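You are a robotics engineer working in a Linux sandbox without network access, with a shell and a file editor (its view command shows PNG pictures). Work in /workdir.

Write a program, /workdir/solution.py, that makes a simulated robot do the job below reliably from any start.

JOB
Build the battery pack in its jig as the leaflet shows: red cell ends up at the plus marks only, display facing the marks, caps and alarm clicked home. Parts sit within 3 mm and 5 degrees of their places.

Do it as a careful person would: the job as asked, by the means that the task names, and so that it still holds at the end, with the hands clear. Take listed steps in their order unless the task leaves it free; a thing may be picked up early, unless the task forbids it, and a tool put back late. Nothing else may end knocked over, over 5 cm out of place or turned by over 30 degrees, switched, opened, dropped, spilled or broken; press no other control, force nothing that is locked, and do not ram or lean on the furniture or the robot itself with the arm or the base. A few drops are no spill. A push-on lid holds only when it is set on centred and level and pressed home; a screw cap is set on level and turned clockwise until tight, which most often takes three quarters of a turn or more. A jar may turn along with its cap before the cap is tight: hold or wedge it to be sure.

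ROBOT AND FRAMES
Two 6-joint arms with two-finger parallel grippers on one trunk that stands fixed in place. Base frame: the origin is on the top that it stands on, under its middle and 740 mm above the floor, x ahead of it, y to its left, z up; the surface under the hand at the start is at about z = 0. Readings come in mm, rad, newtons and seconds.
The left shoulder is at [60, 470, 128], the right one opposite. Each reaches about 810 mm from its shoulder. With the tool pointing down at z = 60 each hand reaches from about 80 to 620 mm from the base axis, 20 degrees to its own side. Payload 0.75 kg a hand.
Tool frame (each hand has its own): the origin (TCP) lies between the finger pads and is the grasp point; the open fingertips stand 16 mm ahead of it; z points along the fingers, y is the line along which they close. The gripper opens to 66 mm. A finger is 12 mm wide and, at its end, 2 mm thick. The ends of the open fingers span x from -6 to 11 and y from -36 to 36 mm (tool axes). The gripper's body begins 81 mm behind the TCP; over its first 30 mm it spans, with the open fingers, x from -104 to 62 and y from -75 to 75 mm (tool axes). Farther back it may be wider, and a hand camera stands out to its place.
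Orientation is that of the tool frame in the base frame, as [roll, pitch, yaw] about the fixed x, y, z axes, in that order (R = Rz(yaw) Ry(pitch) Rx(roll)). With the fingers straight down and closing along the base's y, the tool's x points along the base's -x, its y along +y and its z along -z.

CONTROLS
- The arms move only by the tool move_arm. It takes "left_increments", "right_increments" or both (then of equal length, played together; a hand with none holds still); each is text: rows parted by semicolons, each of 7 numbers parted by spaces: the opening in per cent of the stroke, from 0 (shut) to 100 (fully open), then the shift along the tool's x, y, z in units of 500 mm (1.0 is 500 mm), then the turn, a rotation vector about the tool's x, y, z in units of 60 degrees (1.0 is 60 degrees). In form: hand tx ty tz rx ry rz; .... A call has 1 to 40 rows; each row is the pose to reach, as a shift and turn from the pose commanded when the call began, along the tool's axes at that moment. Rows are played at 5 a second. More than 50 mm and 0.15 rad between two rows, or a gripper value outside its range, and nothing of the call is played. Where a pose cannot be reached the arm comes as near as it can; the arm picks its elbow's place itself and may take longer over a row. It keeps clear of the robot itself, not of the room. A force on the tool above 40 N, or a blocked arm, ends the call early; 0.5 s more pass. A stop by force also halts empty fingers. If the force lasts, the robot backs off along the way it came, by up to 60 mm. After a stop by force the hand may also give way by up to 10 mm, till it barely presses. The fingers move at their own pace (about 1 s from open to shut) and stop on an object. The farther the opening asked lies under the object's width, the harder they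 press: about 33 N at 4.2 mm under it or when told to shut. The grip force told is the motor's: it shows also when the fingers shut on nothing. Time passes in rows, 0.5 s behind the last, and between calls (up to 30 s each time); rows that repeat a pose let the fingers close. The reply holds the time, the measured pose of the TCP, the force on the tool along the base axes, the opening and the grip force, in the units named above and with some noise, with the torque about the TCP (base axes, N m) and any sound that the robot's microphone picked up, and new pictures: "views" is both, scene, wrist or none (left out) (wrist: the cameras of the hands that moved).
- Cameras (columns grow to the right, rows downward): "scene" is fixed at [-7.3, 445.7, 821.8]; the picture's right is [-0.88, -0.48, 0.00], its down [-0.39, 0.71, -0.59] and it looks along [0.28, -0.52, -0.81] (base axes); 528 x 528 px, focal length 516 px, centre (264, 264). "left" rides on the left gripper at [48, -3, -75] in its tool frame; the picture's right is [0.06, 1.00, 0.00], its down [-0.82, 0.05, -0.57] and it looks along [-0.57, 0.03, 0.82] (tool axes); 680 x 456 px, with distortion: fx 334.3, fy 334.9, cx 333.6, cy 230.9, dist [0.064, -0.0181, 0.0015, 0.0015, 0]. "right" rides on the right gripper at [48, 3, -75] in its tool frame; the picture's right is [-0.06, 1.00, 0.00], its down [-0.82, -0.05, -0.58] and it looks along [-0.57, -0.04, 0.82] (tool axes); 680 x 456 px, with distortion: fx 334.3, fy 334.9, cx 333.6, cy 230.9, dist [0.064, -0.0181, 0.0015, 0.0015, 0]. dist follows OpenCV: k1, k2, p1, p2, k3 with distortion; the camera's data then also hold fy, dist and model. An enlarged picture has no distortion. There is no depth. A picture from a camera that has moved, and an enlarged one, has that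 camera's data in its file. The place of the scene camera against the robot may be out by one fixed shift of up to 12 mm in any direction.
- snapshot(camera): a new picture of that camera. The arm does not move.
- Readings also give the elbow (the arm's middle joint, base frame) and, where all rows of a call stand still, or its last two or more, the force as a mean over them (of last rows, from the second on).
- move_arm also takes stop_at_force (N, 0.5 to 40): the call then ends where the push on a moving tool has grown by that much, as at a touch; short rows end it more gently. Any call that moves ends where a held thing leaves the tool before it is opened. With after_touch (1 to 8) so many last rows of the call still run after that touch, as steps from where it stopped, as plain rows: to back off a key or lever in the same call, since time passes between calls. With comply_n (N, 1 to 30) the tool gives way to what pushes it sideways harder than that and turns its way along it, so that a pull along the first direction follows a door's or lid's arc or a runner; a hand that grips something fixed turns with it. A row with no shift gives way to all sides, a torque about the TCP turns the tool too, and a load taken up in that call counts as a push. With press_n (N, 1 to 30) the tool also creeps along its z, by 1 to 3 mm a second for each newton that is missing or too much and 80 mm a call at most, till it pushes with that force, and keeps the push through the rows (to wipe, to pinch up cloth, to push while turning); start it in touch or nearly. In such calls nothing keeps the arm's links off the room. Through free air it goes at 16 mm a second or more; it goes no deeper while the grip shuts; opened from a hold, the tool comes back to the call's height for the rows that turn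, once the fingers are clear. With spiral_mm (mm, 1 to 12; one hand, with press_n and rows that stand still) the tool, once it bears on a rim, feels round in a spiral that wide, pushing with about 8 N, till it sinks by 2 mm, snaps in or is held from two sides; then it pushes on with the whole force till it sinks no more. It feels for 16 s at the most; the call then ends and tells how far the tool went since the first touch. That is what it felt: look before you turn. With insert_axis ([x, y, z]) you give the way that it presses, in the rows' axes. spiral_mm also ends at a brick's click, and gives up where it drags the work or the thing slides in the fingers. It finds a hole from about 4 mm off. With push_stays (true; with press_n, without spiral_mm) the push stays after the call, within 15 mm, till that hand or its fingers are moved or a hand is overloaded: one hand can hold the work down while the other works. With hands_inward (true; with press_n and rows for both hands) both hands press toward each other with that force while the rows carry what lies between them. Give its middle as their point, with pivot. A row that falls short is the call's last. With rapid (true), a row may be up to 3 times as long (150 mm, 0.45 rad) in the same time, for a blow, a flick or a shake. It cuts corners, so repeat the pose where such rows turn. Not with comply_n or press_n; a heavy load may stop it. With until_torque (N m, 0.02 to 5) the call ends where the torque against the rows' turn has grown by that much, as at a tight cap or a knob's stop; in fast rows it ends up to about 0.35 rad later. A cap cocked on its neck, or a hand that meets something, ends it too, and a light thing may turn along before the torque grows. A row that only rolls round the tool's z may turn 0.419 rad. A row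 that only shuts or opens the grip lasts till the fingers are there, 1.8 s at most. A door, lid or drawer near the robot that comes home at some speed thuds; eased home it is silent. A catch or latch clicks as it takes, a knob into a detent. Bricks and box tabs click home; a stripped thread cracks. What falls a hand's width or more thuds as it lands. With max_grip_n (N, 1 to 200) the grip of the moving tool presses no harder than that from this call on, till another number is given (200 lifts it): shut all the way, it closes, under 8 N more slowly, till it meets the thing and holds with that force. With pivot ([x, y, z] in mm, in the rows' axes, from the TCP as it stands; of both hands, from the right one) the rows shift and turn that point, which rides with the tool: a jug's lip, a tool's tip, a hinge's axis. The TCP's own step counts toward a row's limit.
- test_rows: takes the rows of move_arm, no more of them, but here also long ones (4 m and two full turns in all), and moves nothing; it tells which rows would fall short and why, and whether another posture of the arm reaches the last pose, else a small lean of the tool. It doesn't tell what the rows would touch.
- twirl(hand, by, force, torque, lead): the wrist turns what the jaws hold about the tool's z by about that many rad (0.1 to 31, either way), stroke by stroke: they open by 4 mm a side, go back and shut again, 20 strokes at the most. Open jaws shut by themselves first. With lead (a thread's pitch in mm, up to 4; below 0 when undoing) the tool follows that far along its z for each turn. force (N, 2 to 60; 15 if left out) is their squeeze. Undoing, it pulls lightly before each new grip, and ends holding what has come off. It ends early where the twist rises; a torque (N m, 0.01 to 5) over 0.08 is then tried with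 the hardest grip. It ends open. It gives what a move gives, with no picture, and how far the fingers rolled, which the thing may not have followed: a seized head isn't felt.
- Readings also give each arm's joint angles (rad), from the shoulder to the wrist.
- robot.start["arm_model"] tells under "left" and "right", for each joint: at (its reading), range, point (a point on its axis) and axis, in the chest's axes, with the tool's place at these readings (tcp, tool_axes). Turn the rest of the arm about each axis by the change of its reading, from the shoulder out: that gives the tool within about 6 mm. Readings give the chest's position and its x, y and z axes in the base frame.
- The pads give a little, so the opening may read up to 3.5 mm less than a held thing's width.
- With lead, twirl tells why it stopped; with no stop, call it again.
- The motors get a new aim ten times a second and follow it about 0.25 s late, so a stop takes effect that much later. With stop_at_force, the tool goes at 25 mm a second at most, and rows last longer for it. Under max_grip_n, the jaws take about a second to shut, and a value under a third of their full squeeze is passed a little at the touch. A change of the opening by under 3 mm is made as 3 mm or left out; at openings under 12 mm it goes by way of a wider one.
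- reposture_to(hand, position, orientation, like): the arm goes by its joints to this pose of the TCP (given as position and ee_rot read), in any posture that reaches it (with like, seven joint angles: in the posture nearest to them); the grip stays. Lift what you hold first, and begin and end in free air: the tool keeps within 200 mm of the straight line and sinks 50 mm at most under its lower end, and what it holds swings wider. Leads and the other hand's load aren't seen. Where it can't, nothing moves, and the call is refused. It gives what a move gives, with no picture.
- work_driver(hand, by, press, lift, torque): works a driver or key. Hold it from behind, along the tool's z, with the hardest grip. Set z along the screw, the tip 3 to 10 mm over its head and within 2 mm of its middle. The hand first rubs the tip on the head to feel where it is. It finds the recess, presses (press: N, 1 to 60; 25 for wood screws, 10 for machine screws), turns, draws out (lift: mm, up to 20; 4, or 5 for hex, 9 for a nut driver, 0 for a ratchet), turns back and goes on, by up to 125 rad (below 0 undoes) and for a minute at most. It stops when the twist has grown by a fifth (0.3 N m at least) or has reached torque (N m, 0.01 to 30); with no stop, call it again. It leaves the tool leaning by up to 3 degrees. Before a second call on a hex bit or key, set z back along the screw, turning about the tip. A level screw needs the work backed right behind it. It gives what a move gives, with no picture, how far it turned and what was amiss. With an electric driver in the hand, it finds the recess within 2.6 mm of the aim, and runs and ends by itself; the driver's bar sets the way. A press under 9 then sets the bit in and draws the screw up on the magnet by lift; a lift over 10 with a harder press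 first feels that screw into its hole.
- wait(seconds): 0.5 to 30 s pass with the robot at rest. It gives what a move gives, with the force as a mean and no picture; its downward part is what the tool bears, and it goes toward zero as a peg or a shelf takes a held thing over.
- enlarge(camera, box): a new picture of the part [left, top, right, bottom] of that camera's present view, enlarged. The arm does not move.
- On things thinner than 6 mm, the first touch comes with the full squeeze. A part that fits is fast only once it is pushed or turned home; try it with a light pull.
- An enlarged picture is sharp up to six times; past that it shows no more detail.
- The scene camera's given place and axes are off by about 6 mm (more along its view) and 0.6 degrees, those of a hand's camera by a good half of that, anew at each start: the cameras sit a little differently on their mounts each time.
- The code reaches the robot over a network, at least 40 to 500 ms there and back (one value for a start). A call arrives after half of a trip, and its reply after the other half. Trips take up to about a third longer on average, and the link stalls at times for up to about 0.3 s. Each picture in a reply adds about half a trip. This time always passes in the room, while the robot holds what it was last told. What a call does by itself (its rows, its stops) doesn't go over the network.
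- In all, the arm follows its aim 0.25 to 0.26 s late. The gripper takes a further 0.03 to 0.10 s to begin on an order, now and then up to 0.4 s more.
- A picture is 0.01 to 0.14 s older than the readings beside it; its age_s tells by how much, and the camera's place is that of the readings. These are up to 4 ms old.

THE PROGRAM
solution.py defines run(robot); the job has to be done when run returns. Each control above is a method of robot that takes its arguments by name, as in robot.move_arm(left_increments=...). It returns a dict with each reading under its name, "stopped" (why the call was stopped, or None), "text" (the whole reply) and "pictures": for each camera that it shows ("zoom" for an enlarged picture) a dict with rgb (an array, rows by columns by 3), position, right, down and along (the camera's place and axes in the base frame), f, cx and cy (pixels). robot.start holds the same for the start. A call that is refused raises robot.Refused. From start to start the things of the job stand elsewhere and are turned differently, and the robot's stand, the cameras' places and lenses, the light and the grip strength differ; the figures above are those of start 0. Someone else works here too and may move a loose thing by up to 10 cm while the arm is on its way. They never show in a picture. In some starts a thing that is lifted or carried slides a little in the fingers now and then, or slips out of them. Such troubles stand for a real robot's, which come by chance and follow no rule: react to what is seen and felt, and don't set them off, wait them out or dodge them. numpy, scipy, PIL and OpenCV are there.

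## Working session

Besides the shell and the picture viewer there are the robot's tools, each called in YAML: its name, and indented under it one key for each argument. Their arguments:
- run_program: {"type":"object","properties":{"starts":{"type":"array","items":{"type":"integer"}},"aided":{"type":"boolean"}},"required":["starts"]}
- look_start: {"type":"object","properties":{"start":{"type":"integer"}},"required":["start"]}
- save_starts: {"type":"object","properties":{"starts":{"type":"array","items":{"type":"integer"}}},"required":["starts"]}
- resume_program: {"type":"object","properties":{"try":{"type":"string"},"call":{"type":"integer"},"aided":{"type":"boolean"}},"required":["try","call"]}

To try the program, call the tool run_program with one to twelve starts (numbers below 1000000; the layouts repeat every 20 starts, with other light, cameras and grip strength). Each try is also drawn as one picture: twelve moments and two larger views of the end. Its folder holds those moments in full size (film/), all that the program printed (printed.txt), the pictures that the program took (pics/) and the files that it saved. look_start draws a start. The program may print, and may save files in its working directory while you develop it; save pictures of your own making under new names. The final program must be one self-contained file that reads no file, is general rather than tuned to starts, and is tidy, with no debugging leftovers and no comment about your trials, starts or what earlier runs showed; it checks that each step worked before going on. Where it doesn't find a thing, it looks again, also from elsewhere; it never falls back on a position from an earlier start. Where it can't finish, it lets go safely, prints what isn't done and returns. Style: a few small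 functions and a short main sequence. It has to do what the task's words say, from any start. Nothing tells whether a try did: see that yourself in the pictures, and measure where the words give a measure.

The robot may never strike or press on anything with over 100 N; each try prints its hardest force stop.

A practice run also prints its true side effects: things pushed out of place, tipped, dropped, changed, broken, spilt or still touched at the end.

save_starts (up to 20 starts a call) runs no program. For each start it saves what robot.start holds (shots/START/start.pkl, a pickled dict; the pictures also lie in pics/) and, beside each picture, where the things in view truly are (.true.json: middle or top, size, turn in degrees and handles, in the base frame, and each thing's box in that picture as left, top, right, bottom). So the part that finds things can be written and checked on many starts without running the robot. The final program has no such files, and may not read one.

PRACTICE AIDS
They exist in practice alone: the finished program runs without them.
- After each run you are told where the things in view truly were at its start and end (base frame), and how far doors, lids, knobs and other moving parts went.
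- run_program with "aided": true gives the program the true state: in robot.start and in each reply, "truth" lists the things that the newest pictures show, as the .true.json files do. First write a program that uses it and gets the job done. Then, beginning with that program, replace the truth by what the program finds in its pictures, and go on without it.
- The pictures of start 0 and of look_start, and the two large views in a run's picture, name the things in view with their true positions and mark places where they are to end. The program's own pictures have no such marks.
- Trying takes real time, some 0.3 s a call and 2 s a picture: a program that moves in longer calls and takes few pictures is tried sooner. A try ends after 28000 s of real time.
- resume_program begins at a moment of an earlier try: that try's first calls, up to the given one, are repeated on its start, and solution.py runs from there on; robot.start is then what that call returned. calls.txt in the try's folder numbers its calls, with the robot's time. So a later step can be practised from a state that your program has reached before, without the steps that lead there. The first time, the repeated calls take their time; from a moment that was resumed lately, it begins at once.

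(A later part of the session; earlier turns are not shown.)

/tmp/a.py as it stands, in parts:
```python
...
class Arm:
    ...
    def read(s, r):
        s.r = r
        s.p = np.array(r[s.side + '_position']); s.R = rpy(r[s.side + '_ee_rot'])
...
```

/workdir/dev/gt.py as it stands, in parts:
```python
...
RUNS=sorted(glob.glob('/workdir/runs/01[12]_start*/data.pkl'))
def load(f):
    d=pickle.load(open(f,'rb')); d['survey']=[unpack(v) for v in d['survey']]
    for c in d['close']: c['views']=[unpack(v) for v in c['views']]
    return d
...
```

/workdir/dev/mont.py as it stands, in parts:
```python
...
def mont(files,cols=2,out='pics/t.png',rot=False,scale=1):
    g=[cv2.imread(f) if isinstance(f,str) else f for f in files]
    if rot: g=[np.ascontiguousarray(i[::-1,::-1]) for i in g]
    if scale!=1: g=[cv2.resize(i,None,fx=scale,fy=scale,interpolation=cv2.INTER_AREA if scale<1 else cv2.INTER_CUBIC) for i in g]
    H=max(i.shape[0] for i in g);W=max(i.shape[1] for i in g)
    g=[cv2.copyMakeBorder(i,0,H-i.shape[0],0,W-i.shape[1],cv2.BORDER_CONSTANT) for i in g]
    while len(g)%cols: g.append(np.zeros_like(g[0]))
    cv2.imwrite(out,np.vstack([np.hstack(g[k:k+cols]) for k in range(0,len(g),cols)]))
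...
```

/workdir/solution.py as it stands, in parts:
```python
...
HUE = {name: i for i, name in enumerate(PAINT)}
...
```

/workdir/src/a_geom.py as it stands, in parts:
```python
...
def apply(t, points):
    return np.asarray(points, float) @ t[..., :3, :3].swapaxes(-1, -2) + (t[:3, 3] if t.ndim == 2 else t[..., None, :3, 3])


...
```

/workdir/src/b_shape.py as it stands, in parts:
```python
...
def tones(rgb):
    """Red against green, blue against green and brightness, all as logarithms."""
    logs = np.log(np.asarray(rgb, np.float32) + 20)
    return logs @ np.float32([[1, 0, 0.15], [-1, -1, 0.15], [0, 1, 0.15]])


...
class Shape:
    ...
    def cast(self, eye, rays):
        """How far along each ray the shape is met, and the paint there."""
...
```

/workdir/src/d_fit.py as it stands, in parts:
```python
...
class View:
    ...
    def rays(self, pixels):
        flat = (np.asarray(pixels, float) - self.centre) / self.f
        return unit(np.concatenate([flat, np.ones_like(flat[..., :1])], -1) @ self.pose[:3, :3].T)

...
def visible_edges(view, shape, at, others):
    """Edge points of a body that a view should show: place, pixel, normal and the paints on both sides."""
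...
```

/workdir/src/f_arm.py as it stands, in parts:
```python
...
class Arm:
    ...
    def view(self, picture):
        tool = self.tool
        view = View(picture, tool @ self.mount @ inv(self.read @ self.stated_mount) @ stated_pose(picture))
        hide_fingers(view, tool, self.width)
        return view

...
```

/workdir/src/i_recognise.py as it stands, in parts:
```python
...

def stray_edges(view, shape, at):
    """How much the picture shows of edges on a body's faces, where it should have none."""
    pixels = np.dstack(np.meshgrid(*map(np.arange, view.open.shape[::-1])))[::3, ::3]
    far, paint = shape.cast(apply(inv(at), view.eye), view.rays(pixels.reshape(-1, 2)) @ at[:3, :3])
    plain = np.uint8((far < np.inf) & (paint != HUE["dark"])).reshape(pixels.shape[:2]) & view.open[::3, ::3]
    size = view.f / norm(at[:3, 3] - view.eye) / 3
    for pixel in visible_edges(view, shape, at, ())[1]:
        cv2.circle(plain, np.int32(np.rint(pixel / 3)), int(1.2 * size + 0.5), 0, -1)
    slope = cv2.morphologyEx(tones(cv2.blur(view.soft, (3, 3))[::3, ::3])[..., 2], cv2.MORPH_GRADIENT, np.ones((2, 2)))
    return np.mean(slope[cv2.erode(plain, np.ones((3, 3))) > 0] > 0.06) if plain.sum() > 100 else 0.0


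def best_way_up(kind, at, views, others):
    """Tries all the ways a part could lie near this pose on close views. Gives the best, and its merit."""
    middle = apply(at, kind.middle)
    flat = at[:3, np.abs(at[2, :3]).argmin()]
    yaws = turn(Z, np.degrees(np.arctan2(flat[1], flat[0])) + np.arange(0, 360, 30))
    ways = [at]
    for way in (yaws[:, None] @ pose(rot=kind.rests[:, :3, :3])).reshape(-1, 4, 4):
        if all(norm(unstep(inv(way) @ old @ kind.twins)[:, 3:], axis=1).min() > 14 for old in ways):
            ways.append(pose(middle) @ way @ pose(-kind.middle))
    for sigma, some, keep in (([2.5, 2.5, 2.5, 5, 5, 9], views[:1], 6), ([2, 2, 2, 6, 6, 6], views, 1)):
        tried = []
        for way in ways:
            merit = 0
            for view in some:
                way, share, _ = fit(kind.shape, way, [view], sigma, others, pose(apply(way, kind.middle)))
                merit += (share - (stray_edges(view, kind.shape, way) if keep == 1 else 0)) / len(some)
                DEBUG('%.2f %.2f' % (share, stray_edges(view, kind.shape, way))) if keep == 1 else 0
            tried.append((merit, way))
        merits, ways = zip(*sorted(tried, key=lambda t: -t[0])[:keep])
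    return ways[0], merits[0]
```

View /workdir/pics/t.png

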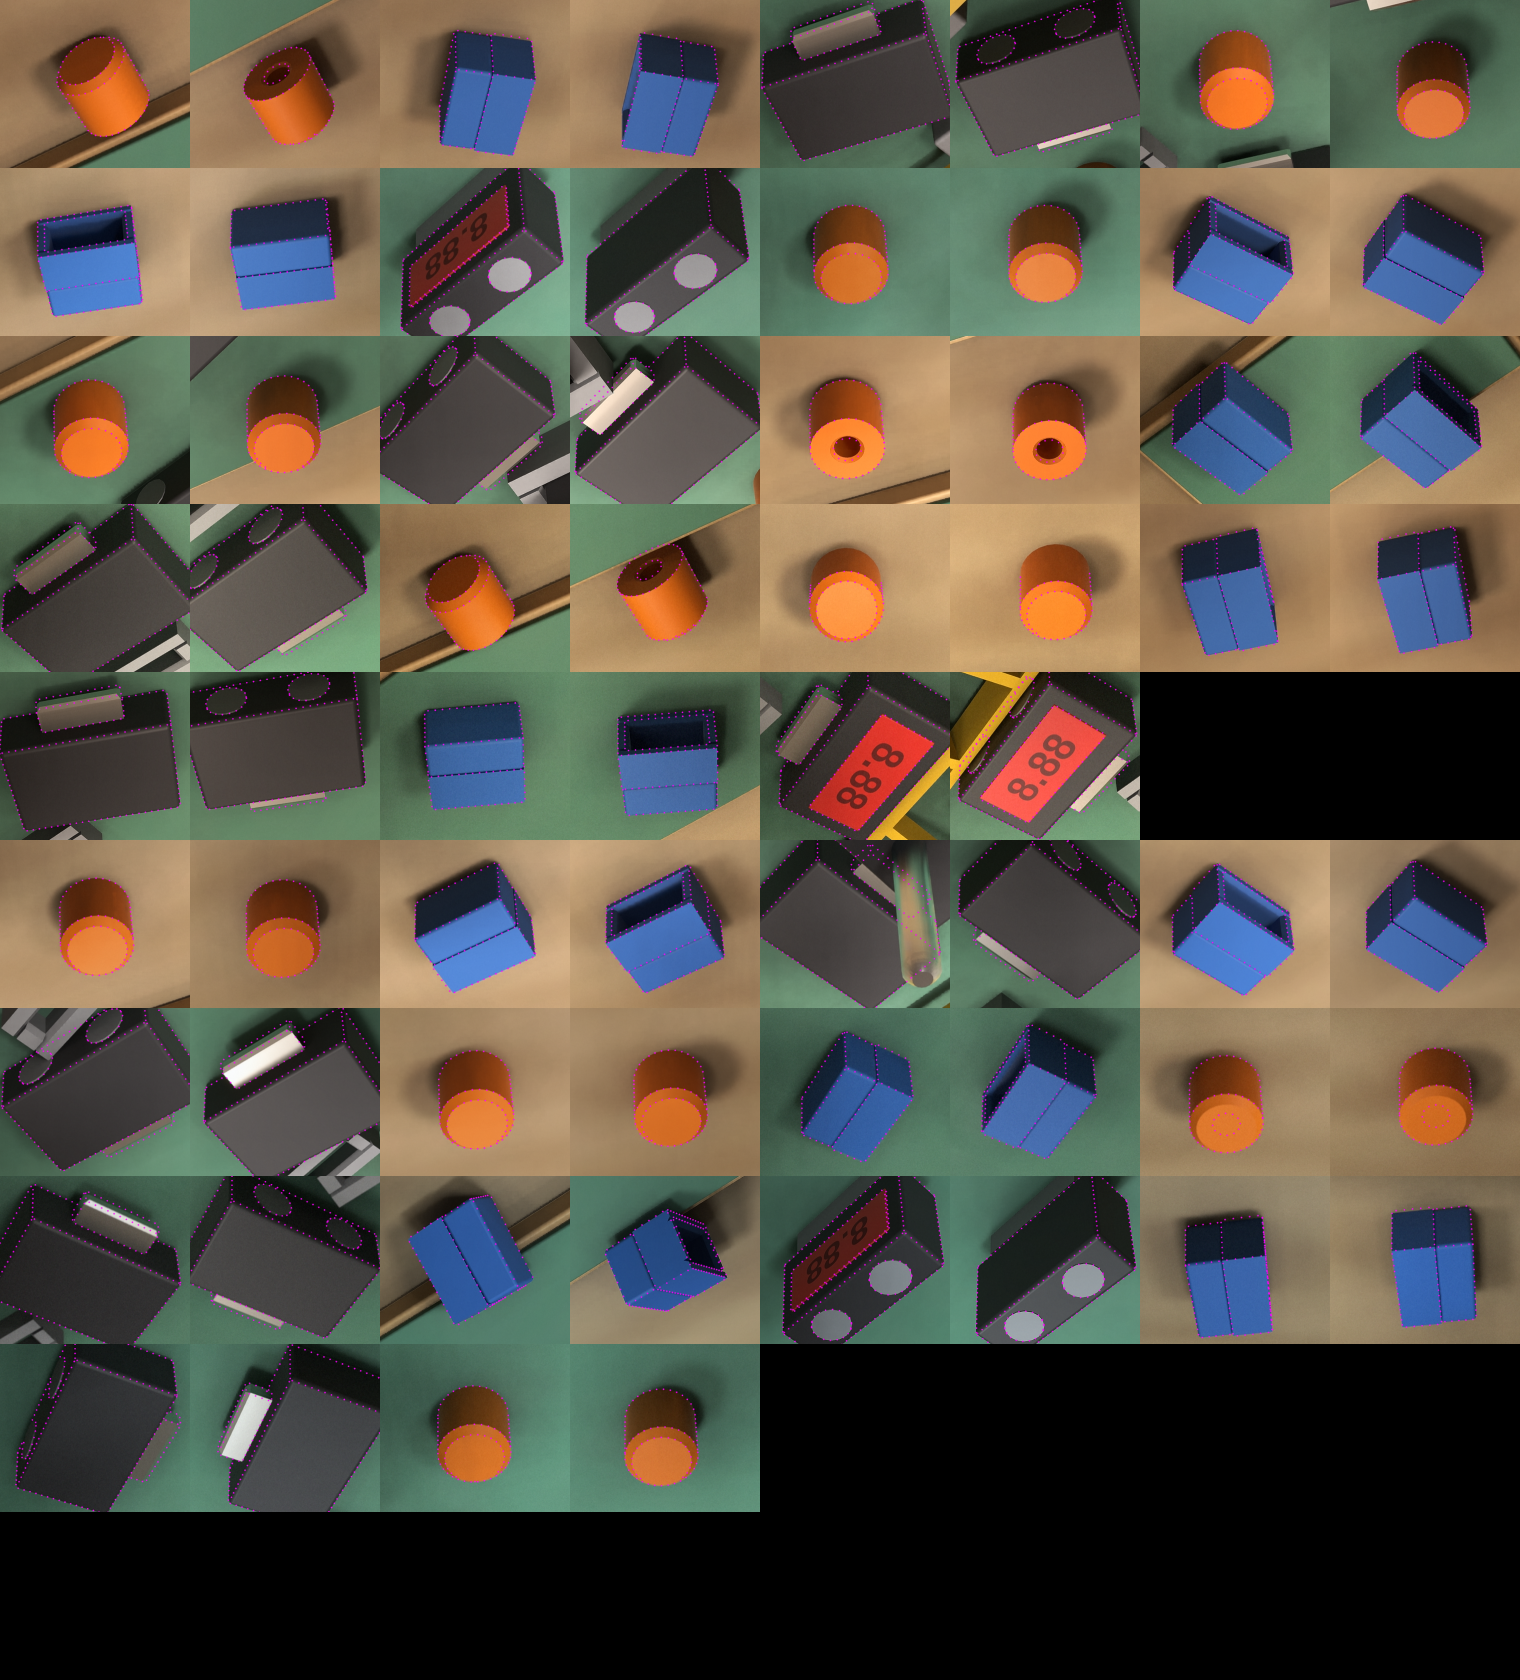

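```bash
cd /workdir && python - <<'E'
s=open('/workdir/src/i_recognise.py').read()
a=s.index('def stray_edges'); b=s.index('def best_way_up')
s=s[:a]+'''def flaws(view, shape, at):
    """How much the picture has of edges on a body's plain faces, and of plainness where it has a hole."""
    pixels = np.dstack(np.meshgrid(*map(np.arange, view.open.shape[::-1])))[::3, ::3]
    far, paint = shape.cast(apply(inv(at), view.eye), view.rays(pixels.reshape(-1, 2)) @ at[:3, :3])
    body = np.uint8(far < np.inf).reshape(pixels.shape[:2]) & view.open[::3, ::3]
    hole = body & (paint == HUE["dark"]).reshape(body.shape)
    plain, size = body - hole, int(0.4 * view.f / norm(at[:3, 3] - view.eye) + 0.5)
    for pixel in visible_edges(view, shape, at, ())[1]:
        cv2.circle(plain, np.int32(np.rint(pixel / 3)), size, 0, -1)
    bright = tones(cv2.blur(view.soft, (3, 3))[::3, ::3])[..., 2]
    slope = cv2.morphologyEx(bright, cv2.MORPH_GRADIENT, np.ones((2, 2)))
    stray = (slope[cv2.erode(plain, np.ones((3, 3))) > 0] > 0.06).sum() / (plain.sum() + 50)
    even = hole.sum() > 40 and np.ptp(np.percentile(bright[cv2.erode(hole, np.ones((2, 2))) > 0], [5, 95])) < 0.04
    return 2 * stray + 0.2 * even


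'''+s[b:]
s=s.replace('stray_edges(','flaws(').replace("([2.5, 2.5, 2.5, 5, 5, 9], views[:1], 6), ([2, 2, 2, 6, 6, 6], views, 1)","([3, 3, 3, 5, 5, 9], views[:1], 6), ([3, 3, 3, 5, 5, 5], views, 1)")
open('/workdir/src/i_recognise.py','w').write(s)
E
export OMP_NUM_THREADS=1 OPENBLAS_NUM_THREADS=1; (python dev/rec4.py pics/t1.png 0 1 2 3 4 5 > /tmp/a.txt &  python dev/rec4.py pics/t2.png 6 7 8 9 10 > /tmp/b.txt; wait); cat /tmp/a.txt /tmp/b.txt | grep -v alarm; python - <<'E'
__name__='x'
exec(open('/workdir/dev/gt.py').read())
ims=[]
for r in (2,4,7,8):
    d=load(RUNS[r])
    for c in d['close']:
        if c['t']['name']=='voltage alarm': ims+=[np.uint8(255*(v.rgb[:,60:-60,::-1]/255.)**0.7) for v in c['views']]
mont(ims,cols=4,scale=0.85)
E
```

```text
011_start2/ lock cap 88 88 0.68 [0.68 0.   0.68 0.   0.52 0.15 0.23 0.04] 1.1s
011_start2/ socket cap 90 90 0.73 [0.73 0.   0.73 0.   0.57 0.04 0.39 0.07] 1.5s
011_start2/ lock cap 0 1 0.89 [0.89 0.   0.77 0.27 0.48 0.03 0.48 0.04] 1.1s
011_start4/ socket cap 90 91 0.68 [0.68 0.   0.66 0.   0.68 0.17 0.59 0.1 ] 1.5s
011_start4/ lock cap 0 0 0.89 [0.9  0.   0.77 0.27 0.48 0.04 0.48 0.14] 1.1s
012_start10 socket cap 90 90 0.72 [0.72 0.   0.72 0.   0.53 0.09 0.53 0.09] 1.5s
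012_start10 lock cap 0 0 0.90 [0.9  0.   0.77 0.26 0.46 0.04 0.49 0.14] 1.1s
012_start10 lock cap 180 180 0.75 [0.75 0.   0.75 0.18 0.47 0.17 0.47 0.17] 1.1s
012_start13 socket cap 90 90 0.66 [0.66 0.   0.63 0.   0.51 0.21 0.37 0.11] 1.6s
012_start13 lock cap 87 87 0.69 [0.69 0.   0.68 0.   0.55 0.17 0.32 0.12] 1.1s
012_start13 lock cap 0 0 0.87 [0.88 0.01 0.71 0.28 0.29 0.08 0.28 0.09] 1.1s
012_start21 socket cap 90 90 0.71 [0.72 0.   0.53 0.14 0.45 0.17 0.32 0.09] 1.6s
012_start3/ socket cap 90 89 0.73 [0.73 0.   0.73 0.   0.61 0.01 0.58 0.02] 1.6s
012_start32 lock cap 0 0 0.83 [0.84 0.01 0.73 0.27 0.45 0.04 0.44 0.03] 1.1s
012_start32 socket cap 90 89 0.70 [0.71 0.   0.71 0.   0.67 0.   0.45 0.07] 1.5s
012_start39 socket cap 90 90 0.68 [0.69 0.   0.68 0.   0.52 0.08 0.51 0.08] 1.5s
012_start39 lock cap 0 0 0.86 [0.86 0.   0.75 0.24 0.46 0.03 0.46 0.04] 1.1s
012_start47 socket cap 90 89 0.63 [0.63 0.   0.62 0.   0.62 0.   0.51 0.1 ] 1.6s
012_start47 lock cap 0 8 0.67 [0.67 0.01 0.72 0.24 0.47 0.03 0.45 0.04] 1.1s
012_start54 socket cap 90 89 0.73 [0.73 0.   0.38 0.08 0.35 0.11 0.39 0.17] 1.5s
012_start69 socket cap 90 90 0.80 [0.8  0.   0.8  0.   0.62 0.04 0.62 0.04] 1.4s
012_start69 lock cap 0 0 0.88 [0.88 0.   0.77 0.26 0.51 0.03 0.51 0.04] 1.2s
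```

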